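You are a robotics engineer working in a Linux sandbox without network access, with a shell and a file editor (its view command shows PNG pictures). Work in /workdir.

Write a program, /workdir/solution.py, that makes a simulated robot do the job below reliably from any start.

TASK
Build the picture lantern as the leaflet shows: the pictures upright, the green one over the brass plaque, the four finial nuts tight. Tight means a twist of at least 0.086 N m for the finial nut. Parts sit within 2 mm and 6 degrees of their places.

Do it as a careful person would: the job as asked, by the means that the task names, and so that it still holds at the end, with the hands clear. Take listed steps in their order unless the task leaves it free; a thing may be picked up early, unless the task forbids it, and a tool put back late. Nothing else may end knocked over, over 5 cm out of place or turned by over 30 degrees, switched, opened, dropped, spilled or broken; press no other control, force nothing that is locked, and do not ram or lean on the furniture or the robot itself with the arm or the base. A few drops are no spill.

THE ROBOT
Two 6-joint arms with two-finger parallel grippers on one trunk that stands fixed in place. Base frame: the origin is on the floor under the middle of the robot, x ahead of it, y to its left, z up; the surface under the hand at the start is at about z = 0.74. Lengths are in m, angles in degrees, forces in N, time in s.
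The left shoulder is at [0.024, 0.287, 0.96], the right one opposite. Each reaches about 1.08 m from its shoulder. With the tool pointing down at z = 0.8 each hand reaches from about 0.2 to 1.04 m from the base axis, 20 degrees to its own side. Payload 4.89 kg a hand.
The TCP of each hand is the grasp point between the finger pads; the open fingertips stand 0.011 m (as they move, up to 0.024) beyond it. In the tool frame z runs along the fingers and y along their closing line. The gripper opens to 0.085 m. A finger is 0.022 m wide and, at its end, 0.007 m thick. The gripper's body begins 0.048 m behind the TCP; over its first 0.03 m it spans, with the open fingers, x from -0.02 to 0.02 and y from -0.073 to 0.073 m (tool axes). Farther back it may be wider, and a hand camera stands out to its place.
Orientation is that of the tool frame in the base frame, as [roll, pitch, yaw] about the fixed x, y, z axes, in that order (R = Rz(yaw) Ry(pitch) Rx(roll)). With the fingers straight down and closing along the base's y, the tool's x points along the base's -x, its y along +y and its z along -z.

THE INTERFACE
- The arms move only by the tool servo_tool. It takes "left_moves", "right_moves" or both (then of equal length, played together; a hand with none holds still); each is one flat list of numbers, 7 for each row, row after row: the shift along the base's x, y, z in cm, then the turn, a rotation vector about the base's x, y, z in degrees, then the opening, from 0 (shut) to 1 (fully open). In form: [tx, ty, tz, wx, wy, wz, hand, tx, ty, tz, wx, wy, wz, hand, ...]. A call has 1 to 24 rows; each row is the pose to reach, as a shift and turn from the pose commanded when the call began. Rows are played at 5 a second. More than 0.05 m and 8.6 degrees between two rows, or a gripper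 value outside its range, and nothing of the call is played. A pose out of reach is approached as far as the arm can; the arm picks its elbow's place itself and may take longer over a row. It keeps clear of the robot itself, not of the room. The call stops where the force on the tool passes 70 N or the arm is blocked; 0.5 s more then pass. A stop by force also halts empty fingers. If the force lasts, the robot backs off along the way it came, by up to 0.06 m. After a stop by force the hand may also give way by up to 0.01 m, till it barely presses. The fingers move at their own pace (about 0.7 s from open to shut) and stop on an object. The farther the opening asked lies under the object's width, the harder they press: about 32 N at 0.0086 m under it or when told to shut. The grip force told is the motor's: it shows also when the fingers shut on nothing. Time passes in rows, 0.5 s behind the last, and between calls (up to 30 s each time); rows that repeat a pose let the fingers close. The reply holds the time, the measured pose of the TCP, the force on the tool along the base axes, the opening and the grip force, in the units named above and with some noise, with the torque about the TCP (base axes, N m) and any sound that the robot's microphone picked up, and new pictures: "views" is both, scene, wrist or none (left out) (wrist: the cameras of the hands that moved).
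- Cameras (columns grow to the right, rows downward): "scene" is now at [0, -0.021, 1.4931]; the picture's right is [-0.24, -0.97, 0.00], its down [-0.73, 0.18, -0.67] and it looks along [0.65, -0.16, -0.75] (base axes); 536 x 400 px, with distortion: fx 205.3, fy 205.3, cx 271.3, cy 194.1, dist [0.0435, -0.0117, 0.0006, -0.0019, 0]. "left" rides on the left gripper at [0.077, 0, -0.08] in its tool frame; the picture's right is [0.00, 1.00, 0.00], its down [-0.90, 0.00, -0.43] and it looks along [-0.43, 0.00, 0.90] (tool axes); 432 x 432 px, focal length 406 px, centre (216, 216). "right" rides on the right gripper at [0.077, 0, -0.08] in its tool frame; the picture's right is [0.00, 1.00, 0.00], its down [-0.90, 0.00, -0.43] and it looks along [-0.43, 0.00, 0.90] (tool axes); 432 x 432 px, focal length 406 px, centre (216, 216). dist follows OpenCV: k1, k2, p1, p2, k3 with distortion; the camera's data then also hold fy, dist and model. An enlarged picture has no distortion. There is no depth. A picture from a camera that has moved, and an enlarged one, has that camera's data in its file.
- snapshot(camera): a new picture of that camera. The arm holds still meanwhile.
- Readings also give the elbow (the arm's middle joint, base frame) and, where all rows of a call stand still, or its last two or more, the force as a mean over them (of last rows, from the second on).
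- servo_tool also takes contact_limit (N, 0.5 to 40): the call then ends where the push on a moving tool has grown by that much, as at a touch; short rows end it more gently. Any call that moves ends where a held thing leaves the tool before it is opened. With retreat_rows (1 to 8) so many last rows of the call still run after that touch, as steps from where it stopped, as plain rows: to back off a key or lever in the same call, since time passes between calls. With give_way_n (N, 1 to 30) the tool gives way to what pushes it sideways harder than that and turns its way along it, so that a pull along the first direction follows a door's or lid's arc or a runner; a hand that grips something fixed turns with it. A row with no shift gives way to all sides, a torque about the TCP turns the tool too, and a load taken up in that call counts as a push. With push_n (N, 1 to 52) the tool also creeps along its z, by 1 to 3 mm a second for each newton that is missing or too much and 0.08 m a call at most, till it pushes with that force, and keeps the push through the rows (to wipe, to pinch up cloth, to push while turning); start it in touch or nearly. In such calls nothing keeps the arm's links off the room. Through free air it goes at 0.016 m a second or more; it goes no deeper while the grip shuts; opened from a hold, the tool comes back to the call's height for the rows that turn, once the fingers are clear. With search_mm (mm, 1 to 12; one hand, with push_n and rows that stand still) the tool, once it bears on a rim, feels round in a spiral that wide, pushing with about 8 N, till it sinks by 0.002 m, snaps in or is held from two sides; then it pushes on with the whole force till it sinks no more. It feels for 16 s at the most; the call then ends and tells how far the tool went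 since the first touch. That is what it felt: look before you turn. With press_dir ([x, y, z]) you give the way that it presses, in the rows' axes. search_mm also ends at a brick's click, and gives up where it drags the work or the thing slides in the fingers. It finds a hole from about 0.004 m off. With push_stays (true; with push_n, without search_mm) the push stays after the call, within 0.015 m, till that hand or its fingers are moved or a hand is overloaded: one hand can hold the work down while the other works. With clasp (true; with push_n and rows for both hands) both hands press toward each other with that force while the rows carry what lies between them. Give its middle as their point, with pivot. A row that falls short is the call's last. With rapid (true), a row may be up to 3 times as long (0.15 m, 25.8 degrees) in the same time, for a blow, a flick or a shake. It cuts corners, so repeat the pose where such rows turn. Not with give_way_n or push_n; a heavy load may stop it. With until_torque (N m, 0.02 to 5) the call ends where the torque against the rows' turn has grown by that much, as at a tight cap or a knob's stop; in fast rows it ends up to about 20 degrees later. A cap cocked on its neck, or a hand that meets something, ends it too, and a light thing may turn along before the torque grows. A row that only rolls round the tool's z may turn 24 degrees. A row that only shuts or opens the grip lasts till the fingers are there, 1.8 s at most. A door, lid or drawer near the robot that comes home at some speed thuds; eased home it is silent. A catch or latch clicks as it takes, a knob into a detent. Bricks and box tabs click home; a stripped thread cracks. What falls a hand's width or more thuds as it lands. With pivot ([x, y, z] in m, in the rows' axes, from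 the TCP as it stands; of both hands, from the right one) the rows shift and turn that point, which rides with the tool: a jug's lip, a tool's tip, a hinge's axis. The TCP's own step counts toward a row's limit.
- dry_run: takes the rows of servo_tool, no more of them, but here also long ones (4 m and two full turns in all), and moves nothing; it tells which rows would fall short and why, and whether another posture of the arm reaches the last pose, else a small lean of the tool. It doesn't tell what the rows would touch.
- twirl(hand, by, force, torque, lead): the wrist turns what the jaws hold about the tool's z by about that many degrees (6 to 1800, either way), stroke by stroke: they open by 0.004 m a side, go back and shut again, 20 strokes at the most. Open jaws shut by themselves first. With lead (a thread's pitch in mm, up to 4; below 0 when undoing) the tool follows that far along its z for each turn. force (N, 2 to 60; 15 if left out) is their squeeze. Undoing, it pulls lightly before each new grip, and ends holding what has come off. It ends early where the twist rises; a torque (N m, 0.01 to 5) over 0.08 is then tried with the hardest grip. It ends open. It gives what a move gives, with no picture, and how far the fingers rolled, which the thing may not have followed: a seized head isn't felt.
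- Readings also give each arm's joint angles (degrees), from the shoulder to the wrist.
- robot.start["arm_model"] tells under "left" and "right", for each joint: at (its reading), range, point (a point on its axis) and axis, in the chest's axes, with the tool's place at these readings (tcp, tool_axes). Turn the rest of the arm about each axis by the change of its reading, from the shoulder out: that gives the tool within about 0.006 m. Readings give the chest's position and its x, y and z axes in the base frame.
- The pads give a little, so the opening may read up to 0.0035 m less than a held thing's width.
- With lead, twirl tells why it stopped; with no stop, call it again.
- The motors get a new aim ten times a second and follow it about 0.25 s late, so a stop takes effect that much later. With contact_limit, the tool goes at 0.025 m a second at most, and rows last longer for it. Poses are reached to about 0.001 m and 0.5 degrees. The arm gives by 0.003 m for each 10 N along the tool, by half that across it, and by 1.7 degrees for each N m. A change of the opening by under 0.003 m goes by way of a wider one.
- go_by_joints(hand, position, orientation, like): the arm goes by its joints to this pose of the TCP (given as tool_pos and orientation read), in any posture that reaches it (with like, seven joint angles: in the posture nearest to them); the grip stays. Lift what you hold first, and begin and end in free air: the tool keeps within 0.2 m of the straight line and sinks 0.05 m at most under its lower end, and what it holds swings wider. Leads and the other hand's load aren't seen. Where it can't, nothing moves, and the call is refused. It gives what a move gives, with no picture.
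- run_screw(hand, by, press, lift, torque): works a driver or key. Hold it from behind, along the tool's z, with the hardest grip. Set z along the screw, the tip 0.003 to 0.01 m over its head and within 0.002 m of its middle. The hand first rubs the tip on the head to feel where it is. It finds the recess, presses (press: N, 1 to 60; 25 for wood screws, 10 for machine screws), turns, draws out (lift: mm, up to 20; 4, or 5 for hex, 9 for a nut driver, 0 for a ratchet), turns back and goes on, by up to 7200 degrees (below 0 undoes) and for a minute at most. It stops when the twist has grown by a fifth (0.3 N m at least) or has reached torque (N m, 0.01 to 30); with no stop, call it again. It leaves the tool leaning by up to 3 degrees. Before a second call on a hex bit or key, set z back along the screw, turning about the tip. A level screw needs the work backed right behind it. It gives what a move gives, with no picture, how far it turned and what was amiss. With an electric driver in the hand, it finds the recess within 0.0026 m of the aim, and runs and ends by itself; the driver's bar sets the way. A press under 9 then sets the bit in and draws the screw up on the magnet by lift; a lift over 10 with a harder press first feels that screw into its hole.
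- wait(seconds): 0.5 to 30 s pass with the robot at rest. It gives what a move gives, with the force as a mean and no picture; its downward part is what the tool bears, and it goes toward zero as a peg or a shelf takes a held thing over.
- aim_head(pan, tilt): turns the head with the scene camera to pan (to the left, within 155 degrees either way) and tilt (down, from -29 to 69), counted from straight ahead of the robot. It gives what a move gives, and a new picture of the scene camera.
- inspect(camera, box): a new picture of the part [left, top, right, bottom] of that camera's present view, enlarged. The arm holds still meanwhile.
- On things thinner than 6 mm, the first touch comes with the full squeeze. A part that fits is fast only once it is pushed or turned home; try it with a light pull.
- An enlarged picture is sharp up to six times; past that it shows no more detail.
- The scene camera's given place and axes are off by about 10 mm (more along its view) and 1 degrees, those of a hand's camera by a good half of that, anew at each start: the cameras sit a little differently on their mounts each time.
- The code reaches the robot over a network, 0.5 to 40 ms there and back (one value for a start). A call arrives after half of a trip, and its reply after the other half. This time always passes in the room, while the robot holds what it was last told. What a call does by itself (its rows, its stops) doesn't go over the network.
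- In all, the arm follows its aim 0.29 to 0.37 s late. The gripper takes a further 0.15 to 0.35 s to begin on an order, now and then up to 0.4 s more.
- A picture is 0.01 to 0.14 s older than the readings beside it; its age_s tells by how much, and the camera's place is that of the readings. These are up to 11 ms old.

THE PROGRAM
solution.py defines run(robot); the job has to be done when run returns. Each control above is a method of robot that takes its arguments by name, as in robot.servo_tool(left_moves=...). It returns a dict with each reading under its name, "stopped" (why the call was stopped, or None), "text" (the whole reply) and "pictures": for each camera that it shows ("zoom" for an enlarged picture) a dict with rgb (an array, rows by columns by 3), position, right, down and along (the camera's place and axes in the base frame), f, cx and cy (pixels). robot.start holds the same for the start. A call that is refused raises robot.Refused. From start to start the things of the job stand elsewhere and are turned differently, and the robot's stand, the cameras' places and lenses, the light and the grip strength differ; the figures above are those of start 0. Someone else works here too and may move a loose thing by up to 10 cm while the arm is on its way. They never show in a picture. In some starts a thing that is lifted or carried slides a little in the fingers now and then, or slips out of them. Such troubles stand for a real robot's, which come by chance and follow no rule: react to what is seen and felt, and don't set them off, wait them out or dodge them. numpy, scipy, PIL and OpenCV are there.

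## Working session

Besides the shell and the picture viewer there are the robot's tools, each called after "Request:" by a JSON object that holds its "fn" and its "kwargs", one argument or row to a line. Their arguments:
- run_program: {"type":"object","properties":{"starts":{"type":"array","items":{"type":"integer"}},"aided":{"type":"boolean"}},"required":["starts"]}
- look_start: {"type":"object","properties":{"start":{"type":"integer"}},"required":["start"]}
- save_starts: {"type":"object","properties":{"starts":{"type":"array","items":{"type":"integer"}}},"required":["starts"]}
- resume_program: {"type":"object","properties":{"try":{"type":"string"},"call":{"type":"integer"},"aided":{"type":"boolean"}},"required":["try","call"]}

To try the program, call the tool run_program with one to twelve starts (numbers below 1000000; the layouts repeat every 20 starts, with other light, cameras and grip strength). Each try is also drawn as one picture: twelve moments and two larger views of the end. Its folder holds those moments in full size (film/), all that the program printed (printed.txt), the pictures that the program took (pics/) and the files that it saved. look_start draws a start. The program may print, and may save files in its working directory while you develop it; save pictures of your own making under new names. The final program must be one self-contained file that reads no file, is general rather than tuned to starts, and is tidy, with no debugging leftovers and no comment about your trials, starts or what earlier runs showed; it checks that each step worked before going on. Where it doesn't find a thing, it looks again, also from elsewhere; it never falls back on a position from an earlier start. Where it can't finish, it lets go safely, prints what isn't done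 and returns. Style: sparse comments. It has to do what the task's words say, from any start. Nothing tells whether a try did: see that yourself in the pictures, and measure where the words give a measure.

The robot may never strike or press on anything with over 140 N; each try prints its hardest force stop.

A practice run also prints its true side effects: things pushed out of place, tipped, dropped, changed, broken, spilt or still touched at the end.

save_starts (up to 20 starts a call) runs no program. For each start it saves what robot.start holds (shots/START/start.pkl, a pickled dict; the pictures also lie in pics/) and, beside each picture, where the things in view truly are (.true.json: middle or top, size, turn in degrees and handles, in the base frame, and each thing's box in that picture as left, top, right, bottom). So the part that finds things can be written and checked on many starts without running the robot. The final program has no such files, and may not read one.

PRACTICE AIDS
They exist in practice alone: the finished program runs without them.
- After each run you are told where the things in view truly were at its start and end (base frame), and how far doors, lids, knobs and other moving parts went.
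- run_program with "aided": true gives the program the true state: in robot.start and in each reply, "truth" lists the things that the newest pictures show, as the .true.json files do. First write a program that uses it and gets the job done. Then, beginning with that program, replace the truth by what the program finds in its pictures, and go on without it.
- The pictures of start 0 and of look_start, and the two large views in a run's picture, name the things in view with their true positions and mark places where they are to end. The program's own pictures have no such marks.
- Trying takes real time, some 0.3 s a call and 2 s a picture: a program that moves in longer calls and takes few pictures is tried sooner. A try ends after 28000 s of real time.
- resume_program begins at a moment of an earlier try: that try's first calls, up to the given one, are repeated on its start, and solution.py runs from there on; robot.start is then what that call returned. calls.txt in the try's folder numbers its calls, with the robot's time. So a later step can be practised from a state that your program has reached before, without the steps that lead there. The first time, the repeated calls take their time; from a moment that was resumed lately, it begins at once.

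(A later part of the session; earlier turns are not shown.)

```bash
cd /workdir && cat dev/p3_find.py dev/p4_arm.py
```

```text
# ---------------------------------------------------------------- finding things by colour and outline

def colours(view):
    """Masks of the things' colours, judged against the blue of the table."""
    bluish = view.smooth[view.smooth[..., 2] > 1.12 * view.smooth[..., 0] + 2]
    table = np.median(bluish, 0) if len(bluish) > 2000 else np.array([90.0, 107.0, 125.0])
    red, green, blue = np.log(view.smooth / table + 0.04).transpose(2, 0, 1)
    warm, lush = red - blue - 0.38, green - (red + blue) / 2
    return {
        'brown': (warm > 0) & (lush < -0.02) & (green < 0.3),
        'white': (np.abs(warm - 0.06) < 0.16) & (np.abs(lush) < 0.04) & (green > -0.15),
        'cream': (warm > 0.05) & (lush > 0.008) & (lush < 0.02 + 0.25 * warm) & (warm < 0.7) | (green < -1.2) & (lush > -0.03),
        'brass': (warm > 0.42) & (lush > 0.13 * warm) & (lush < 0.45 * warm),
        'yellow': (warm > 0.2) & (lush > 0.33 * warm) & (lush < 0.56 * warm),
        'green': (warm > -0.15) & (lush > 0.07) & (lush > 0.56 * warm),
        'orange': (warm > 0.4) & (lush < 0.28 * warm) & ((lush > -0.03) | (warm > 0.65)),
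        'blue': (warm < -0.13) & ((lush + 0.13 * warm > -0.027) | (warm < -0.54) | (green + 1.5 * warm > -0.16)),
        'any': (warm > -0.16) | (lush + 0.13 * warm > -0.027) | (warm < -0.54),
    }


class Thing:
    def __init__(self, kind, colour, T, score=1.0):
        self.kind, self.colour, self.T, self.score = kind, colour, T, score
        self.shape = SHAPES[kind]

    @property
    def middle(self):
        return apply(self.T, (0, 0, self.shape.corners[:, 2].max() / 2))

    def __str__(self):
        return f'{self.colour} {self.kind}' if self.kind == 'panel' else self.kind


class Survey:
    """Views of the table in which things are found one by one; what is found is then left out of them."""

    def __init__(self, views, table, known=(), enough=0.7):
        self.views, self.table, self.enough = views, table, enough
        self.colours = [colours(view) for view in views]
        for view in views:
            view.blind = view.footprint(view.fingers, view.tool, 6)
        self.open = [1 - view.blind for view in views]
        self.taken = []
        for shape, T in known:
            self.take(shape, T)

    def take(self, shape, T):
        self.taken.append((shape, T))
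        for view, mask in zip(self.views, self.open):
            mask &= 1 - view.footprint(shape, T, 2)

    def keep_to_table(self):
        """Leaves out of the views what lies beyond the blue table top; gives the outline of that."""
        grid = np.stack(np.meshgrid(np.arange(0.1, 1.3, 0.01), np.arange(-1, 1, 0.01), [self.table], indexing='ij'), -1)[:, :, 0]
        hits, seen = self.votes(grid, 'any')
        _, labels = cv2.connectedComponents(cv2.morphologyEx(np.uint8(2 * hits < seen), cv2.MORPH_OPEN, np.ones((3, 3))))
        top = labels == np.argmax(np.bincount(labels.ravel())[1:]) + 1
        outline = cv2.convexHull(np.float32(grid[top][:, :2]))[:, 0]
        slab = Shape().solid(outline / MM, -1, 0)
        for view, mask in zip(self.views, self.open):
            pixels = np.stack(np.meshgrid(*[np.arange(0, size, 4) for size in view.size]), -1)
            inside = slab.distance(view.at_height(pixels, self.table).reshape(-1, 3) - self.table * UP) < 0.005
            mask &= cv2.resize(np.uint8(inside).reshape(pixels.shape[:2]), mask.shape[::-1], interpolation=cv2.INTER_NEAREST)
        return outline

    def votes(self, points, colour):
        """In how many views each point has that colour, and in how many it is seen."""
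        hits, seen = np.zeros((2,) + points.shape[:-1])
        for view, masks, mask in zip(self.views, self.colours, self.open):
            column, row = np.moveaxis(np.clip(view.project(points) + 1.5, 0, view.size + 1).astype(np.int32), -1, 0)
            verdict = np.pad(mask * (1 + masks[colour]), 1)[row, column]
            hits, seen = hits + (verdict == 2), seen + (verdict > 0)
        return hits, seen

    def guesses(self, inner, outer, colour, count, swing=np.pi, tumble=0):
        """Poses at which the inner points have the colour and the outer ones have not; with tumble, at any height and tilt."""
        random = np.random.default_rng(0)
        points = np.vstack([inner, outer])
        radius = np.linalg.norm(inner[:, :2 + tumble], axis=1).max()
        spread = np.array([radius, radius, tumble * radius, 0.6 * swing, tumble * 1.5])
        apart = np.array([1, 1, tumble, tumble * radius / 2, radius / 2])

        def placed(xs, local):
            x, y, z, yaw, tilt = np.moveaxis(xs, -1, 0)
            side = (local[..., 1] + 1j * local[..., 2]) * np.exp(1j * tilt)
            flat = (local[..., 0] + 1j * side.real) * np.exp(1j * yaw)
            return np.stack([flat.real + x, flat.imag + y, side.imag + z + self.table], -1)

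        def merit(xs):
            if len(xs) > 600:
                return np.r_[merit(xs[:600]), merit(xs[600:])]
            spots = placed(xs[:, None], points)
            hits, seen = self.votes(spots, colour)
            inside, outside = (np.s_[:, :len(inner)], np.s_[:, len(inner):])
            hits[inside] *= spots[inside][..., 2] > self.table
            return hits[inside].sum(1) / (seen[inside].sum(1) + 60) - hits[outside].sum(1) / (seen[outside].sum(1) + 30) / (2 + tumble)

        seeds = []
        for view, masks, mask in zip(self.views, self.colours, self.open):
            _, labels = cv2.connectedComponents(cv2.morphologyEx(mask * masks[colour], cv2.MORPH_OPEN, np.ones((2, 2))))
            pixels = np.argwhere(labels)
            weights = np.bincount(labels.ravel())[labels[labels > 0]] ** -0.5
            if len(pixels):
                pixels = random.choice(pixels[:, ::-1], min(500, 2 * len(pixels)) * (1 + 2 * tumble), p=weights / weights.sum())
                xs = random.uniform((0, 0, 0, -swing, 0), (0, 0, 0.14 * tumble, swing, np.pi * tumble), (len(pixels), 5))
                xs[:, 2] *= random.uniform(size=len(xs))
                spots = placed(xs, random.choice(inner, len(pixels)))
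                xs[:, :2] = (view.at_height(pixels, spots[:, 2:]) - spots)[:, :2]
                seeds.append(xs)
        if not seeds:
            return []
        xs = np.vstack(seeds)
        for scatter in np.repeat([0.3, 0.2, 0.1, 0.05, 0.03], 1 + tumble).tolist() + [0]:
            merits, best = merit(xs), []
            while merits.max() > 0.2 and len(best) < (3 * count + 10 if scatter else count):
                best.append(xs[np.argmax(merits)])
                merits[np.linalg.norm((xs - best[-1]) * apart, axis=1) < max(0.3 * radius, 0.014 * (scatter <= 0.1 and not tumble))] = 0
            if not best:
                return []
            xs = np.vstack([best, np.repeat(best, 30, 0) + random.normal(size=(30 * len(best), 5)) * scatter * spread])
        return [standing((x, y, self.table + z), np.degrees(yaw)) @ turn('x', np.degrees(tilt)) for x, y, z, yaw, tilt in best]

    def confirm(self, shape, T, colour, free):
        """The edge fit near T in the views that show the place best, scored by edges and colour together."""
        points = apply(T, shape.filling[:200])
        shares = np.array([in_sight(view, points, self.taken).mean() for view in self.views])
        views = [self.views[k] for k in np.argsort(-shares)[:3] if shares[k] > self.enough * shares.max()]
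        fit = search(views, shape, T, free, self.taken, standing(points.mean(0), yaw_of(T)), tries=2)
        return Fit(fit.T, fit.score * np.sqrt(self.share(shape, fit.T, colour)) * min(1, fit.count / 12), fit.count)

    def share(self, shape, T, colour):
        hits, seen = self.votes(apply(T, shape.filling[:200]), colour)
        return hits.sum() / (seen.sum() + 40)

    def vacant(self, shape, T):
        points = apply(T, shape.filling[:200])
        return all(np.mean(other.distance(apply(inv(place), points)) < 0) < 0.35 for other, place in self.taken)

    def accept(self, kind, colour, fits, count, least=0.38):
        shape, found = SHAPES[kind], []
        for fit in sorted(fits, key=lambda fit: -fit.score):
            if fit.score > least and len(found) < count and self.vacant(shape, fit.T):
                found.append(Thing(kind, colour, fit.T, fit.score))
                self.take(shape, fit.T)
        return found

    def find(self, kind, colour, count):
        shape = SHAPES[kind]
        guesses = self.guesses(shape.filling[:80], ring_round(shape), colour, count + 2) if count else []
        fits = [self.confirm(shape, T, colour, freedom(5, 5, 0.5, 0, 0, 8)) for T in guesses]
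        return self.accept(kind, colour, fits, count)

    def fit_fallen(self, kind, colour):
        """The best fit of a part in any attitude."""
        shape = SHAPES[kind]
        middle = shift(z=-shape.corners[:, 2].max() / 2)
        inner, outer = apply(middle, shape.filling[:80]), apply(middle, shape.frame[::len(shape.frame) // 50 + 1])
        guesses = self.guesses(inner, outer * (1 + 0.005 / outer.max(0)), colour, 12, tumble=1)
        return self.fit_near(shape, [T @ middle for T in guesses], colour, freedom(5, 5, 5, 10, 8, 10))

    def fit_near(self, shape, starts, colour, free):
        """The best fit near the starts that sinks neither into the table nor into a known thing."""
        def possible(T):
            points = apply(T, shape.corners)
            depths = [other.distance(apply(inv(place), points)).min() for other, place in self.taken]
            return min(depths + [points[:, 2].min() - self.table]) > -0.006 and self.vacant(shape, T)

        return best_of(fit for fit in (self.confirm(shape, T, colour, free) for T in starts) if possible(fit.T))

    def tidy(self, kind, T):
        """Of the poses that look alike, the one that is easiest to work with; it does not sink into the table."""
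        shape = SHAPES[kind]
        if kind == 'panel' and not self.picture_upright(T) or kind in ('post', 'tube') and (60 < tilt_of(T) < 90 or tilt_of(T) > 120):
            T = upended(shape, T)
        if kind in ('light', 'tube', 'nut'):
            T = T @ turn('z', -np.degrees(np.arctan2(T[2, 0], T[2, 1])))
        return shift(z=max(0, self.table - apply(T, shape.corners)[:, 2].min())) @ T

    def picture_upright(self, T):
        """Whether the dark band under a panel's picture lies at the foot of that pose."""
        darkness = np.zeros(2)
        for view, (k, end) in product(self.views, enumerate((T, upended(SHAPES['panel'], T)))):
            face = np.sign(apply(inv(end), view.camera[:3, 3])[1]) * PANEL_THICKNESS / 2
            band, margin = (apply(end, np.array([[x, face, z] for x in range(-26, 27, 4)]) * MM) for z in (10.4, 3.6))
            seen = in_sight(view, band, self.taken) & in_sight(view, margin, self.taken)
            ratio = view.sample(view.project(band)).sum(1) / (view.sample(view.project(margin)).sum(1) + 1)
            darkness[k] += np.sum(0.78 - np.minimum(ratio[seen], 1)) * abs(view.camera[:3, 2] @ end[:3, 1])
        return darkness[0] + 0.2 * T[2, 2] > darkness[1]

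    def find_leaflet(self):
        """Goes by the sheet's foot, which faces the robot."""
        shape, along = SHAPES['leaflet'], np.linspace(-0.205, 0.205, 40)
        inner = np.vstack([np.c_[np.full(40, 0.58 * z - 0.15), along, np.full(40, z)] for z in (0.006, 0.025)])
        outer = np.vstack([np.c_[np.full(40, -0.158), along, np.zeros(40)], inner[[0, 39, 40, 79] * 3] * (1, 1.08, 1)])
        guesses = [T for T in self.guesses(inner, outer, 'white', 6, swing=0.4) if T[0, 3] > 0.6]
        fits = [self.confirm(shape, T, 'white', freedom(12, 40, 0, 0, 0, 3)) for T in guesses[:3]]
        return self.accept('leaflet', 'white', fits, 1, least=0.2)

    def find_holder(self, holder):
        """The rack or the board with the parts that stand in it."""
        shape = SHAPES[holder]
        kind, places, height, tints = HOLDERS[holder]
        best = 0, []
        for T in self.guesses(shape.filling[:80], ring_round(shape), 'any', 3):
            fit = self.confirm(shape, T, 'any', freedom(6, 6, 0.5, 0, 0, 3))
            slots = [fit.T @ shift(0, place * MM, height * MM) for place in places]
            filled = sum(max(self.share(SHAPES[kind], slot, tint) for tint in tints) for slot in slots)
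            best = max(best, (fit.score + 0.25 * filled, fit, slots), key=lambda entry: entry[0])
        if best[0] < 0.4:
            return []
        _, fit, slots = best
        found = [Thing(holder, 'grey', fit.T, fit.score)]
        free = freedom(4, 8, 0.5, 2, 0, 3)
        for slot in slots:
            tint = max(tints, key=lambda tint: self.share(SHAPES[kind], slot, tint))
            found += self.accept(kind, tint, [self.confirm(SHAPES[kind], slot, tint, free)], 1)
        self.take(shape, fit.T)
        return found


HOLDERS = {'rack': ('panel', RACK_SLOTS, RACK_FLOOR, ('blue', 'orange', 'yellow', 'green')),
           'board': ('post', BOARD_PEGS, BOARD_TOP, ('brown',))}


def upended(shape, T):
    return T @ shift(z=shape.corners[:, 2].max()) @ turn('x', 180)


def ring_round(shape):
    around = circle(1, sides=64)
    outline = shape.corners[:, :2]
    ring = outline[np.argmax(around @ outline.T, 1)] + 0.008 * around
    along = np.cumsum(np.linalg.norm(ring - np.roll(ring, 1, 0), axis=1))
    x, y = (np.interp(np.arange(40) / 40 * along[-1], along, column, period=along[-1]) for column in ring.T)
    return np.c_[x, y, np.full(40, 0.002)]


# ---------------------------------------------------------------- one arm

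CAMERA = pose((0.077, 0, -0.08), Rotation.from_euler('xyz', [-25.5, 0, 90], degrees=True).as_matrix())
FOCAL_LENGTH, PICTURE = 406, 432
DOWN = turn('y', 180)
FULL_OPENING = 0.085
METRES_PER_DEGREE = 0.005
ARM_LENGTH, WRIST_ASIDE, WRIST_AHEAD, WRIST_LENGTH = 0.816, 0.131, 0.1, 0.242
ELBOW_ROOM, SIDE_ROOM, WRIST_RANGE = 0.17, 0.63, 125

# A part in a hand: its pose in the tool's frame, its width between the fingers and where it may be put back.
Load = namedtuple('Load', 'part held width origin')


def pointing(position, yaw, lean=0.0):
    """A tool pose with the fingers down, leaning ahead by lean; at yaw 0 the camera is on the robot's side."""
    return standing(position, yaw) @ turn('y', -lean) @ DOWN


def looking(point, distance, yaw, lean=0.0):
    return pointing(point, yaw, lean) @ pose(-CAMERA[:3, 3] - distance * CAMERA[:3, 2])


def heading(tool):
    return np.degrees(np.arctan2(-tool[0, 1], tool[1, 1]))


def between(A, B, fractions):
    """Tool poses on the way from A to B; the wrist never turns by way of the back."""
    yaw_a, yaw_b = heading(A), heading(B)
    lean_a, lean_b = (pose(rotation=(turn('z', -yaw) @ T)[:3, :3]) for yaw, T in ((yaw_a, A), (yaw_b, B)))
    swing = untwist(inv(lean_a) @ lean_b)
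    return [standing(A[:3, 3] + f * (B - A)[:3, 3], yaw_a + f * (yaw_b - yaw_a)) @ lean_a @ twist(f * swing) for f in fractions]


def path(A, B, step=0.04, ease=True):
    """Rows from A to B; easing out lets the arm arrive without a left-over error."""
    distance, angle = gap(A, B)
    length = max(distance, (angle + abs(heading(B) - heading(A)) - abs(wrap(heading(B) - heading(A)))) * METRES_PER_DEGREE * 1.1,
                 abs(heading(B) - heading(A)) * METRES_PER_DEGREE, 1e-6)
    tail = [left for left in (0.024, 0.009, 0.003, 0.001) if ease and left < min(0.7 * length, step)]
    main = length - (tail[0] if tail else 0)
    marks = np.r_[np.linspace(0, main, int(np.ceil(main / step)) + 1)[1:], length - np.array(tail[1:] + [0] * bool(tail))]
    return between(A, B, marks / length)


class Arm:
    def __init__(self, robot, name):
        self.robot, self.name = robot, name
        self.side = 1 if name == 'left' else -1
        self.shoulder = np.add(robot.start['chest position'], robot.start['arm_model'][name]['point'][0])
        self.other, self.load, self.side_room = None, None, SIDE_ROOM
        self.mount = np.eye(4)
        self.read(robot.start)
        self.aim, self.stopped = self.tool, None
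        self.opening = min(self.width, FULL_OPENING)

    def read(self, reply):
        def reading(key):
            return np.array(reply[f'{self.name}_{key}'], float)

        self.tool = pose(reading('tool_pos'), Rotation.from_euler('xyz', reading('orientation'), degrees=True).as_matrix())
        self.width = float(reading('grip_width'))
        self.force = reading('mean force' if f'{self.name}_mean force' in reply else 'force')  #dbg
        self.torque = reading('ft_torque')  #dbg
        self.joints = reading('joint angles').tolist()

    def call(self, control, **arguments):
        reply = getattr(self.robot, control)(**arguments)
        self.read(reply)
        self.other.read(reply)
        self.stopped = reply['stopped']

    def rows(self, poses):
        shifts = [100 * (T - self.aim)[:3, 3] for T in poses]
        turns = [Rotation.from_matrix((T @ inv(self.aim))[:3, :3]).as_rotvec(degrees=True) for T in poses]
        return {f'{self.name}_moves': np.c_[shifts, turns, np.full(len(poses), self.opening / FULL_OPENING)].ravel().tolist()}

    def play(self, poses, **options):
        """Moves through the poses; False if the arm was stopped or fell short."""
        while poses:
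            count = 1
            while count < min(24, len(poses)) and gap(self.aim, poses[count])[1] < 120:
                count += 1
            batch, poses = poses[:count], poses[count:]
            self.call('servo_tool', **self.rows(batch), **options)
            distance, angle = gap(batch[-1], self.tool)
            if self.stopped or distance > 0.004 or angle > 3:
                self.aim = self.tool
                return False
            self.aim = batch[-1]
        return True

    def go(self, *targets, step=0.04, **options):
        corners = [self.aim, *targets]
        rows = [T for a, b in zip(corners, corners[1:]) for T in path(a, b, step, ease=b is targets[-1])]
        return self.play(rows + rows[-1:], **options)

    def posture(self, tool):
        """The joints from the elbow to the camera at that tool pose, and how much reach is left."""
        wrist = apply(tool, (0, 0, -WRIST_LENGTH)) - self.shoulder
        pan = np.arctan2(wrist[1], wrist[0]) + self.side * np.arcsin(WRIST_ASIDE / max(np.hypot(*wrist[:2]), WRIST_ASIDE))
        plane = np.array([[np.cos(pan), np.sin(pan), 0], UP])
        ahead = WRIST_AHEAD * unit(plane @ tool[:3, 2]) @ QUARTER_TURN
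        end = plane @ wrist - ahead
        elbow = (end + np.sqrt(max(ARM_LENGTH ** 2 - end @ end, 0)) * unit(end) @ QUARTER_TURN) / 2
        joints = self.shoulder + np.array([elbow @ plane, end @ plane, wrist - ahead @ plane, wrist])
        return np.vstack([joints, tool[:3, 3], (tool @ CAMERA)[:3, 3]]), ARM_LENGTH - np.linalg.norm(end)

    def spare_reach(self, tool):
        joints, spare = self.posture(tool)
        return spare if np.max(self.side * joints[:, 1]) < self.side_room and abs(heading(tool)) < WRIST_RANGE else -1

    def outline(self, tool):
        joints = self.posture(tool)[0]
        return np.linspace(joints[:-1], joints[1:], 6).reshape(-1, 3)

    def crowds(self, tool, others=None):
        """Whether the arm at that pose comes too near the other one, as it stands or at those poses."""
        theirs = np.vstack([self.other.outline(T) for T in others or [self.other.aim]])
        return cdist(self.outline(tool), theirs).min() < ELBOW_ROOM

    def anchor(self, target):
        """A short move that leaves no doubt about the commanded pose."""
        angles = Rotation.from_matrix(target[:3, :3]).as_euler('xyz', degrees=True)
        try:
            self.call('go_by_joints', hand=self.name, position=target[:3, 3].tolist(), orientation=angles.tolist(), like=self.joints)
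            self.aim = target
        except self.robot.Refused:
            self.go(target)

    def grip(self, opening):
        self.opening = float(np.clip(opening, 0, FULL_OPENING))
        self.play([self.aim] * 3)

    def holds(self):
        return self.load is not None and -min(0.005, self.load.width / 2) < self.width - self.load.width < 0.003

    def hang(self, tool):
        """How far the fingers or the load reach below the TCP at that pose."""
        corners = apply(self.load.held, self.load.part.shape.corners) if self.load else np.zeros((1, 3))
        return max(0.024, -np.min(corners @ tool[2, :3]))

    def twirl(self, degrees, torque):
        self.call('twirl', hand=self.name, by=degrees, force=15, torque=torque, lead=float(np.copysign(THREAD_PITCH, degrees)))
        self.aim, self.opening = self.tool, self.width
        log('   twirl', degrees, fmt(self.tool), self.width, self.force, self.torque, self.robot.last['time_s'])

    def view(self, picture):
        view = View(picture, self.mount)
        view.tool = pose(self.tool[:3, 3], view.reported[:3, :3] @ CAMERA[:3, :3].T)
        view.reported = view.tool @ CAMERA
        view.fingers, view.arm = finger_shape(self.width / MM), self
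        return view

    def look(self, points=None):
        """A picture, enlarged round the points if any are given."""
        if points is None:
            return self.view(self.robot.snapshot(camera=self.name)['pictures'][self.name])
        local = apply(inv(self.tool @ CAMERA @ self.mount), points)
        pixels = np.clip(FOCAL_LENGTH * local[:, :2] / local[:, 2:] + PICTURE / 2, 0, PICTURE)
        side = int(np.clip(np.ptp(pixels, axis=0).max() + 8, PICTURE / 6, PICTURE))
        left, top = np.clip((pixels.min(0) + pixels.max(0) - side) / 2, 0, PICTURE - side).astype(int).tolist()
        return self.view(self.robot.inspect(camera=self.name, box=[left, top, left + side, top + side])['pictures']['zoom'])
```

```bash
cd /workdir && sed -n 1,430p dev/p5_job.py
```

```text
# ---------------------------------------------------------------- the job

# In mm: width between the fingers, TCP above the part's foot, height at which it meets the lantern, how exactly it
# has to be aimed, and how far over its seat it may seem to stop. Period: the turn after which it looks the same.
Kind = namedtuple('Kind', 'width grip entry aim stops period')
KINDS = {
    'light': Kind(37.8, 29, DECK, 0.4, (-4, 3), 0),
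    'tube': Kind(46, 56, WELL_FLOOR + 17.2, 0.5, (-4, 4), 0),
    'post': Kind(17.9, 84, ROD_TOP, 0.35, (-4, 1.7), 90),
    'panel': Kind(PANEL_THICKNESS, 87, EAVES, 0.2, (-7, 8), 180),
    'roof': Kind(18, 41, ROD_TOP, 0.35, (-4, 3), 90),
    'nut': Kind(17.8, 27, ROD_TOP, 0.35, (1, 7), 0),
}

# The leaflet's steps, in the frame of the base, whose plaque faces -y.
STEPS = [
    [Thing('light', 'white', shift(z=WELL_FLOOR * MM))],
    [Thing('tube', 'cream', shift(z=DECK * MM))],
    [Thing('post', 'brown', shift(*rod * MM, POCKET_FLOOR * MM)) for rod in RODS],
    *[[Thing('panel', colour, turn('z', side) @ shift(0, -40 * MM, DECK * MM))]
      for colour, side in (('blue', -90), ('orange', 180), ('yellow', 90), ('green', 0))],
    [Thing('roof', 'brown', shift(z=EAVES * MM))],
    [Thing('nut', 'brass', shift(*rod * MM, ROOF_TOP * MM)) for rod in RODS],
]
PLAQUE = np.array([[x, -58, z] for x in np.linspace(-18, 18, 13) for z in (11, 14, 17)]) * MM
TABLE, SEATED = 0.74, 0.0015
NUT_TORQUE, SNUG_TORQUE, NUT_RESTS = 0.13, 0.17, 0.0065
MEETING = (0.45, 0, 0.27)

# Camera places over an arm's own side of the table (x, y, lean), and views of the base (heading, lean, distance).
PARKED = (0.36, 0.48, -20)
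TOURS = [((0.41, 0.40, -14), (0.41, 0.13, -14), (0.66, 0.15, -20), (0.68, 0.42, -20)),
         (PARKED, (0.36, 0.20, -20), (0.56, 0.06, 0), (0.60, 0.30, 0), (0.64, 0.48, -10))]
CALIBRATION_VIEWS = ((0, 0, 0.34), (-45, 20, 0.42), (-85, 0, 0.28), (-40, -20, 0.24), (40, -20, 0.24), (95, 0, 0.28), (50, 20, 0.42))
DETOURS = sorted(product(range(-90, 91, 15), range(-20, 31, 10), (0, 0.04, 0.08)),
                 key=lambda detour: np.linalg.norm(np.divide(detour, (15, 8, 0.03))))

# A seat is given in the base's frame; a plan without a goal only sets the part down there.
Plan = namedtuple('Plan', 'cost arm part goal hold seat')


class Lost(Exception):
    """A thing is not where it was thought to be."""


class Trouble(Exception):
    """The job cannot go on."""


def around(shape, T, margin):
    corners = apply(T, shape.corners)
    return np.vstack([corners + step * margin for step in np.vstack([np.eye(3), -np.eye(3)])])


def hand_of(arm, body=False):
    return [(finger_shape(arm.width / MM), arm.tool)] + [(HAND_BODY, arm.tool)] * body


def clearance(tool, opening, points):
    local = apply(inv(tool), points)
    local = local[np.hypot(local[:, 0], local[:, 1]) < 0.13]
    return min(shape.distance(local).min() for shape in (finger_shape(opening), HAND_BODY)) if len(local) else 0.05


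def cheapest(plans):
    return min(plans, key=lambda plan: plan.cost, default=None)


def top_hold(kind, yaw, lean=0, higher=0):
    return pointing((0, 0, (KINDS[kind].grip + higher - 15) * MM), yaw, lean) @ shift(z=-0.015)


def width_in(kind, hold):
    return PANEL_WIDTH if kind == 'panel' and abs(hold[0, 1]) > 0.5 else KINDS[kind].width


@lru_cache
def side_holds(kind):
    """Holds across a fallen part, each with a cost and whether it leaves the part's top free for the other hand."""
    shape, holds = SHAPES[kind], []
    _, half, length = shape.corners.max(0) / MM
    width = width_in(kind, pointing(0, 90))
    heights = np.arange(-4, length - 8, 12.5)
    for yaw, lean, side, height, depth in product((90, 270), range(45, 136, 15), (1, -1), heights, (half - 0.6, 3, 7)):
        hold = pointing((0, 0, height * MM), yaw, side * lean) @ shift(z=(depth - fingertip(width)) * MM)
        hand = apply(hold, np.vstack([finger_shape(width).frame, HAND_BODY.frame]))
        free = min(clearance(top_hold(kind, k, higher=6 * (kind == 'nut')), KINDS[kind].width + 14, hand) for k in (0, 180))
        if clearance(hold, width + 4, shape.frame) > 0.001:
            passable = free > 0.0012 and 50 < lean < 110 and height < 0.56 * length
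            cost = abs(height - length / 2) / 20 + max(0, 7 - depth) / 3 + (max(0, 0.008 - free) * 300 if passable else 15)
            holds.append((hold, cost, passable))
    return holds


class Job:
    def __init__(self, robot):
        self.robot = robot  #dbg
        self.arms = left, right = Arm(robot, 'left'), Arm(robot, 'right')
        left.other, right.other = right, left
        self.table = TABLE
        self.base = None
        self.things = []
        self.built = []
        self.tried = []

    def wanted(self):
        return [goal for step in STEPS for goal in step if goal not in self.built]

    def parts(self, goal):
        return [thing for thing in self.things if str(thing) == str(goal)]

    def on_lantern(self, part):
        return np.abs(apply(inv(self.base), part.middle)[:2]).max() < 0.056 and part.middle[2] < self.table + 0.16

    def lantern(self):
        """The base and what is built on it, as one shape."""
        shape = Shape().add(SHAPES['base'], np.eye(4))
        for goal in self.built:
            shape.add(goal.shape, goal.T)
        return shape

    def surroundings(self, skip=None):
        return [(thing.shape, thing.T) for thing in self.things if thing is not skip]

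    def assembly(self):
        return [Thing('base', 'brown', self.base)] + [Thing(goal.kind, goal.colour, self.base @ goal.T) for goal in self.built]

    def obstacles(self, skip=None):
        return np.vstack([apply(thing.T, thing.shape.frame) for thing in self.things + self.assembly() if thing is not skip])

    # ------------------------------------------------------------ getting about

    def cruising_height(self):
        return self.table + (0.162 if any(goal.kind == 'roof' for goal in self.built) else 0.137)

    def clear_of_leaflet(self, tools):
        sheets = [apply(thing.T, thing.shape.frame) for thing in self.things if thing.kind == 'leaflet']
        return all(clearance(tool, 60, points) > 0.02 for points in sheets for tool in tools)

    def route(self, start, target, hang):
        """Up, across and down, so that what hangs below the TCP passes over everything."""
        if np.linalg.norm((start - target)[:2, 3]) < 0.004 and gap(start, target)[1] < 3:
            return [target]
        for z in self.cruising_height() + hang + np.array([0, 0.05, 0.1, 0.15]):
            ends = [shift(z=max(z - T[2, 3], 0)) @ T for T in (start, target)]
            if self.clear_of_leaflet([shift(z=-down) @ T for T in between(*ends, np.linspace(0.1, 0.9, 9)) for down in (0, hang - 0.024)]):
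                break
        return [end for end, T in zip(ends, (start, target)) if z > T[2, 3] + 0.002] + [target]

    def travel(self, arm, target, polite=True, **options):
        """Takes the hand to the target; an empty other hand gets out of its way."""
        other, parked = arm.other, self.overlook(arm.other, *PARKED)
        hang = max(arm.hang(arm.aim), arm.hang(target))
        for attempt in range(3):
            corners = self.route(arm.aim, target, hang)
            sweep = [T for a, b in zip([arm.aim] + corners, corners) for T in between(a, b, np.linspace(0.2, 1, 5))]
            if polite and not other.load and gap(other.aim, parked)[0] > 0.02 and any(map(arm.crowds, sweep)):
                log('   make way', other.name)
                self.travel(other, parked, polite=False)
            if arm.go(*corners, **options):
                return True
            log('!! travel', arm.name, arm.stopped, fmt(inv(target) @ arm.tool), 'to', fmt(target), 'call', self.robot.n)
            if arm.stopped:
                break
            if attempt < 2 and arm.aim[2, 3] > self.cruising_height() + hang - 0.02:
                arm.go(pose(0.05 * unit((arm.shoulder - arm.aim[:3, 3]) * (1, 1, 0))) @ arm.aim, **options)
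        return False

    def overlook(self, arm, x, y, lean):
        tool = pointing((0, 0, 0), 0, lean)
        return pose((x, arm.side * y, self.table + 0.5) - (tool @ CAMERA)[:3, 3]) @ tool

    def station(self, arm, place=PARKED):
        """Brings the camera to a place high over the table."""
        arm.opening = FULL_OPENING
        self.travel(arm, self.overlook(arm, *place))

    def face(self, arm, point, distance, yaw, lean, busy=None):
        """Points the camera from as near to that direction as reach, room and the other arm's busy poses allow."""
        for more_yaw, more_lean, farther in DETOURS:
            place = looking(point, distance + farther, yaw + more_yaw, lean + more_lean)
            if (place[2, 3] > self.cruising_height() + 0.02 and arm.spare_reach(place) > 0.012
                    and not arm.crowds(place, busy) and self.clear_of_leaflet([place])):
                if more_yaw or more_lean or farther: log('   face', arm.name, yaw, lean, '+', more_yaw, more_lean, farther)  #dbg
                if gap(arm.aim, place)[0] > 0.02:
                    self.travel(arm, place)
                return
        log('!! no viewpoint')
        self.station(arm)

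    def watch(self, arm, work):
        """Brings the idle hand's camera to the lantern's side, clear of the other hand's work at that pose."""
        arm.opening = FULL_OPENING
        self.face(arm, apply(self.base, (0, 0, 0.1)), 0.47, -arm.side * 62, 30, [work, shift(z=0.12) @ work])

    def settle(self, arm, target, tip, tolerance, across=None):
        """The arm moves in steps of a millimetre, so the approach is repeated until the tip arrives well."""
        goal = apply(target, tip)
        arm.anchor(target)
        misses = []  #dbg
        for _ in range(14):
            miss = goal - apply(arm.tool, tip)
            off = np.linalg.norm(miss[:2])
            misses.append(round(float(off * 1000), 2))  #dbg
            if (off if across is None else max(abs(miss @ across), off / 3)) < tolerance:
                break
            place = pose(arm.tool[:3, 3] + miss, target[:3, :3])
            arm.play([pose(np.full(3, k * MM)) @ place for k in (1, 2, 1, 0, 0)], give_way_n=8)
        log('   settle', misses, 'miss', miss * 1000, 'angle', round(gap(target, arm.tool)[1], 2))

    def lower(self, arm, z, step):
        """Lets the hand down to that height; False at a touch."""
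        if z > arm.aim[2, 3] - 0.0005:
            return True
        return arm.play(path(arm.aim, shift(z=z - arm.aim[2, 3]) @ arm.aim, step, ease=False), contact_limit=6, give_way_n=2)

    def touch_down(self, arm, z):
        """Lowers the hand until it meets something; True if that is near the height z."""
        return self.lower(arm, z + 0.012, 0.004) and not self.lower(arm, z - 0.008, 0.001)

    def rise(self, arm, height, way=UP):
        arm.play(path(arm.aim, pose(height * way) @ arm.aim, 0.006, ease=False), give_way_n=3)

    def withdraw(self):
        for arm in sorted(self.arms, key=lambda arm: arm.side * arm.tool[1, 3]):
            self.station(arm)

    # ------------------------------------------------------------ finding out where things are

    def tour(self, stops):
        views = []
        self.withdraw()
        for arm in self.arms:
            for stop in stops:
                self.station(arm, stop)
                views.append(arm.look())
                keep('survey', views[-1])
            self.station(arm)
        return views

    def find_lantern(self, survey, depth=0.5):
        """Depth is how far (mm) the views may be wrong about heights."""
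        shape = self.lantern()
        guesses = survey.guesses(SHAPES['base'].filling[:80], ring_round(shape), 'any' if self.built else 'brown', 4)
        turns = (0, 90, 180, 270) if len(self.built) > 2 else (0,)
        fits = [survey.confirm(shape, T @ turn('z', k), 'any', freedom(8, 8, depth, 0, 0, 8)) for T in guesses for k in turns]
        if self.base is not None:
            fits.append(survey.confirm(shape, self.base, 'any', freedom(3, 3, depth, 0, 0, 2)))
        fit = best_of(fits)
        log('find lantern', [round(float(f.score), 2) for f in fits])
        if fit.score < 0.4:
            return False
        yaw = yaw_of(fit.T) if self.base is None else yaw_of(self.base) + wrap(yaw_of(fit.T) - yaw_of(self.base), 90)
        self.base = standing((*fit.T[:2, 3], self.table), yaw)
        survey.take(shape, self.base)
        return True

    def face_plaque(self, views):
        """Turns the base's frame so that the side with most brass is on -y; an unseen side counts as 0.3 brass."""
        sides = [self.base @ turn('z', k) for k in (0, 90, 180, 270)]
        hits, seen = np.zeros((2, 4))
        for view in views:
            masks = colours(view)
            brass = (masks['brass'] | masks['yellow']).astype(np.float32)
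            for k, side in enumerate(sides):
                points = apply(side, PLAQUE)
                points = points[in_sight(view, points, self.surroundings() + [(view.fingers, view.tool)])]
                if len(points) and unit(points.mean(0) - view.camera[:3, 3]) @ side[:3, 1] > 0.12:
                    hits[k], seen[k] = hits[k] + view.sample(view.project(points), brass).sum(), seen[k] + len(points)
        shares = (hits + 3) / (seen + 10)
        log('plaque', shares, seen)
        self.base = sides[np.argmax(shares)]
        return np.sort(shares)[:1:-1]

    def find_plaque(self, views):
        for arm in self.arms * 2:
            best, second = self.face_plaque(views)
            if best > max(0.45, 1.5 * second):
                return
            self.face(arm, apply(self.base, PLAQUE.mean(0)), 0.3, np.clip(wrap(yaw_of(self.base) + 90), -120, 120), 10)
            views = views + [arm.look(around(SHAPES['base'], self.base, 0.004))]
            keep('plaque', views[-1])
            self.station(arm)
        best, second = self.face_plaque(views)
        if best < 2 * second + 0.05:
            raise Trouble('the plaque was not found')

    def calibrate(self, arm):
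        """Finds how the hand's camera sits on its mount, from views of the base; gives those views."""
        shape = SHAPES['base']
        marks = np.array([[*rod, z] for rod in RODS for z in (DECK, ROD_TOP)]) * MM
        views, sightings = [], []
        for yaw, lean, distance in CALIBRATION_VIEWS:
            self.face(arm, apply(self.base, (0, 0, 0.055)), distance, -arm.side * yaw, lean)
            view = arm.look(around(shape, self.base, 0.02))
            view.blind = view.footprint(view.fingers, view.tool, 4)
            fit = search([view], shape, self.base, freedom(18, 18, 14, 1, 1, 3))
            keep('calib', view, items=[('base', fit.T)])
            log('calib', arm.name, yaw, round(fit.score, 2), fit.count)
            if fit.score > 0.5:
                views.append(view)
                sightings.append(view.project(apply(fit.T, marks)))
        self.station(arm)
        if len(views) < 5:
            raise Lost('the base')

        def misses(x):
            for view in views:
                view.mount = arm.mount @ twist(x[:6])
            seen = [view.project(apply(self.base @ twist(x[6:]), marks)) - pixels for view, pixels in zip(views, sightings)]
            return np.r_[np.ravel(seen), x[9:11] * 2000]

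        x = least_squares(misses, np.zeros(12), loss='soft_l1', x_scale=0.01).x
        misses(x)
        fit = refine(views, shape, self.base @ twist(x[6:]), freedom(5, 5, 5, 0.1, 0.1, 2), reaches=(3, 2, 2, 2), calibrate=True)
        log('mount', arm.name, fmt(views[0].mount), 'base', fmt(fit.T), round(fit.score, 2))
        if fit.score < 0.55:
            raise Lost('the base')
        arm.mount, self.table = views[0].mount, fit.T[2, 3]
        self.base = standing(fit.T[:3, 3], yaw_of(fit.T))
        return views

    def calibrate_both(self):
        close, bases = zip(*[(self.calibrate(arm), self.base) for arm in self.arms])
        if gap(*bases)[0] > 0.003:
            raise Lost('the base')
        self.base = standing(np.mean(bases, 0)[:3, 3], yaw_of(self.base))
        self.table = self.base[2, 3]
        for arm, views in zip(self.arms, close):
            refine(views, SHAPES['base'], self.base, freedom(0, 0, 0, 0, 0, 0.1), calibrate=True)
            arm.mount = views[0].mount
        return sum(close, [])

    def get_ready(self):
        for stops in TOURS * 2:
            views = self.tour(stops)
            self.things = Survey(views, self.table).find_leaflet()
            surveys = (Survey([view for view in views if view.arm is arm], self.table, self.surroundings()) for arm in self.arms)
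            if any(self.find_lantern(survey, 14) for survey in surveys):
                with suppress(Lost):
                    close = self.calibrate_both()
                    self.take_stock(views)
                    return self.find_plaque(close)
        raise Trouble('the base was not found')

    def take_stock(self, views):
        for view in views:
            view.mount = view.arm.mount
        survey = Survey(views, self.table)
        wanted = [goal.kind for goal in self.wanted()]
        things = survey.find_leaflet()
        edges = survey.keep_to_table()[:, 1]
        for arm in self.arms:
            arm.side_room = max(arm.side_room, np.max(arm.side * edges) + 0.08)
        if not self.find_lantern(survey):
            survey.take(self.lantern(), self.base)
        things += survey.find('roof', 'brown', wanted.count('roof'))
        things += survey.find_holder('rack') + survey.find_holder('board')
        for kind, colour in (('tube', 'cream'), ('light', 'white'), ('post', 'brown'), ('nut', 'brass')):
            things += survey.find(kind, colour, wanted.count(kind) - sum(thing.kind == kind for thing in things))
        self.things = things
        report_stock(self)  #dbg

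    def survey_rest(self, views, colour):
        """A survey of what is not known yet; it may lie on known things that cannot be taken for it."""
        known = self.things + self.assembly()
        beneath = [thing for thing in known if thing.colour in ('grey', 'brown') and thing.colour != colour]
        survey = Survey(views, self.table, [(thing.shape, thing.T) for thing in known if thing not in beneath], enough=0.25)
        survey.taken += [(thing.shape, thing.T) for thing in beneath]
        return survey

    def examine(self, part):
        """Looks at a doubtful part from three sides; if it is there, in whatever attitude, it joins the known things."""
        arm, shape = min(self.arms, key=lambda arm: np.linalg.norm(arm.shoulder - part.middle)), part.shape
        views = []
        for yaw, lean in ((-55, 15), (0, -15), (55, 15)):
            self.face(arm, part.middle, 0.3, yaw, lean)
            views.append(arm.look(part.middle + 0.075 * np.vstack([np.eye(3), -np.eye(3)])))
            keep('examine', views[-1], part=(part.kind, part.colour, part.T), known=[(t.kind, t.colour, t.T) for t in self.things], base=self.base, table=self.table, built=[GOALS.index(g) for g in self.built])
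        survey = self.survey_rest(views, part.colour)
        loose = freedom(2, 2, 2, 4, 4, 4)
        fit = best_of([survey.fit_fallen(part.kind, part.colour), survey.fit_near(shape, [part.T], part.colour, 2 * loose)])
        fit = survey.fit_near(shape, [fit.T, upended(shape, fit.T)], part.colour, loose)
        log('   examine', part, 'tilt %.0f' % tilt_of(part.T), part.middle, round(part.score, 2), '->', round(fit.score, 2), fmt(fit.T))
        if tilt_of(part.T) < 5:
            lean = {'panel': (2.5, 0), 'post': (1, 1)}.get(part.kind, (0, 0))
            upright = survey.confirm(shape, part.T, part.colour, freedom(5, 5, 0.3, *lean, 4))
            log('      upright', round(upright.score, 2), fmt(upright.T))
            fit = upright if upright.score > max(0.3, fit.score - 0.1) else fit
        if fit.score > 0.35:
            self.things.append(Thing(part.kind, part.colour, survey.tidy(part.kind, fit.T), fit.score))

    def look_for(self, goals):
        """Looks round, from more places if need be, until a part for these goals is known."""
        goal = goals[0]
        trusted = [part.middle for part in self.parts(goal) if tilt_of(part.T) < 5]
        views = []
        for stops in TOURS:
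            views += self.tour(stops)
            self.take_stock(views)
            for part in self.parts(goal):
                if all(np.linalg.norm(part.middle - middle) > 0.006 for middle in trusted):
                    self.things.remove(part)
                    self.examine(part)
            survey = self.survey_rest(views, goal.colour)
            survey.keep_to_table()
            for _ in range(3):
                if len(self.parts(goal)) < len(goals):
                    for part in survey.accept(goal.kind, goal.colour, [survey.fit_fallen(goal.kind, goal.colour)], 1, 0.25):
                        self.examine(part)
            if self.parts(goal):
                return
        if not any(self.review(arm, seat, goal.kind != 'nut') for arm, seat in product(self.arms, goals)):
            raise Trouble(f'no {goal} was found')

    # ------------------------------------------------------------ choosing how to carry a part

    def room(self, tool, width, obstacles, spread=14):
        lowest = apply(tool, np.vstack([finger_shape(width).corners, HAND_BODY.corners]))[:, 2].min()
        if abs(heading(tool)) > WRIST_RANGE or tilt_of(tool) < 122 or lowest < self.table:
            return 0
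        return min(clearance(tool, width + spread, obstacles), clearance(tool, width + 2, obstacles) + 0.003, 8 * (lowest - self.table))

    def price(self, grasp, room, spare):
        """The cost of a grasp with that much room round the hand and reach to spare."""
        failures = sum(distance < 0.008 and angle < 10 for distance, angle in (gap(grasp, T) for T in self.tried))
        return max(0, 0.012 - room) * 500 + max(0, 0.025 - spare) * 300 + (180 - tilt_of(grasp)) / 10 + abs(heading(grasp)) / 200 + 2 * failures
```

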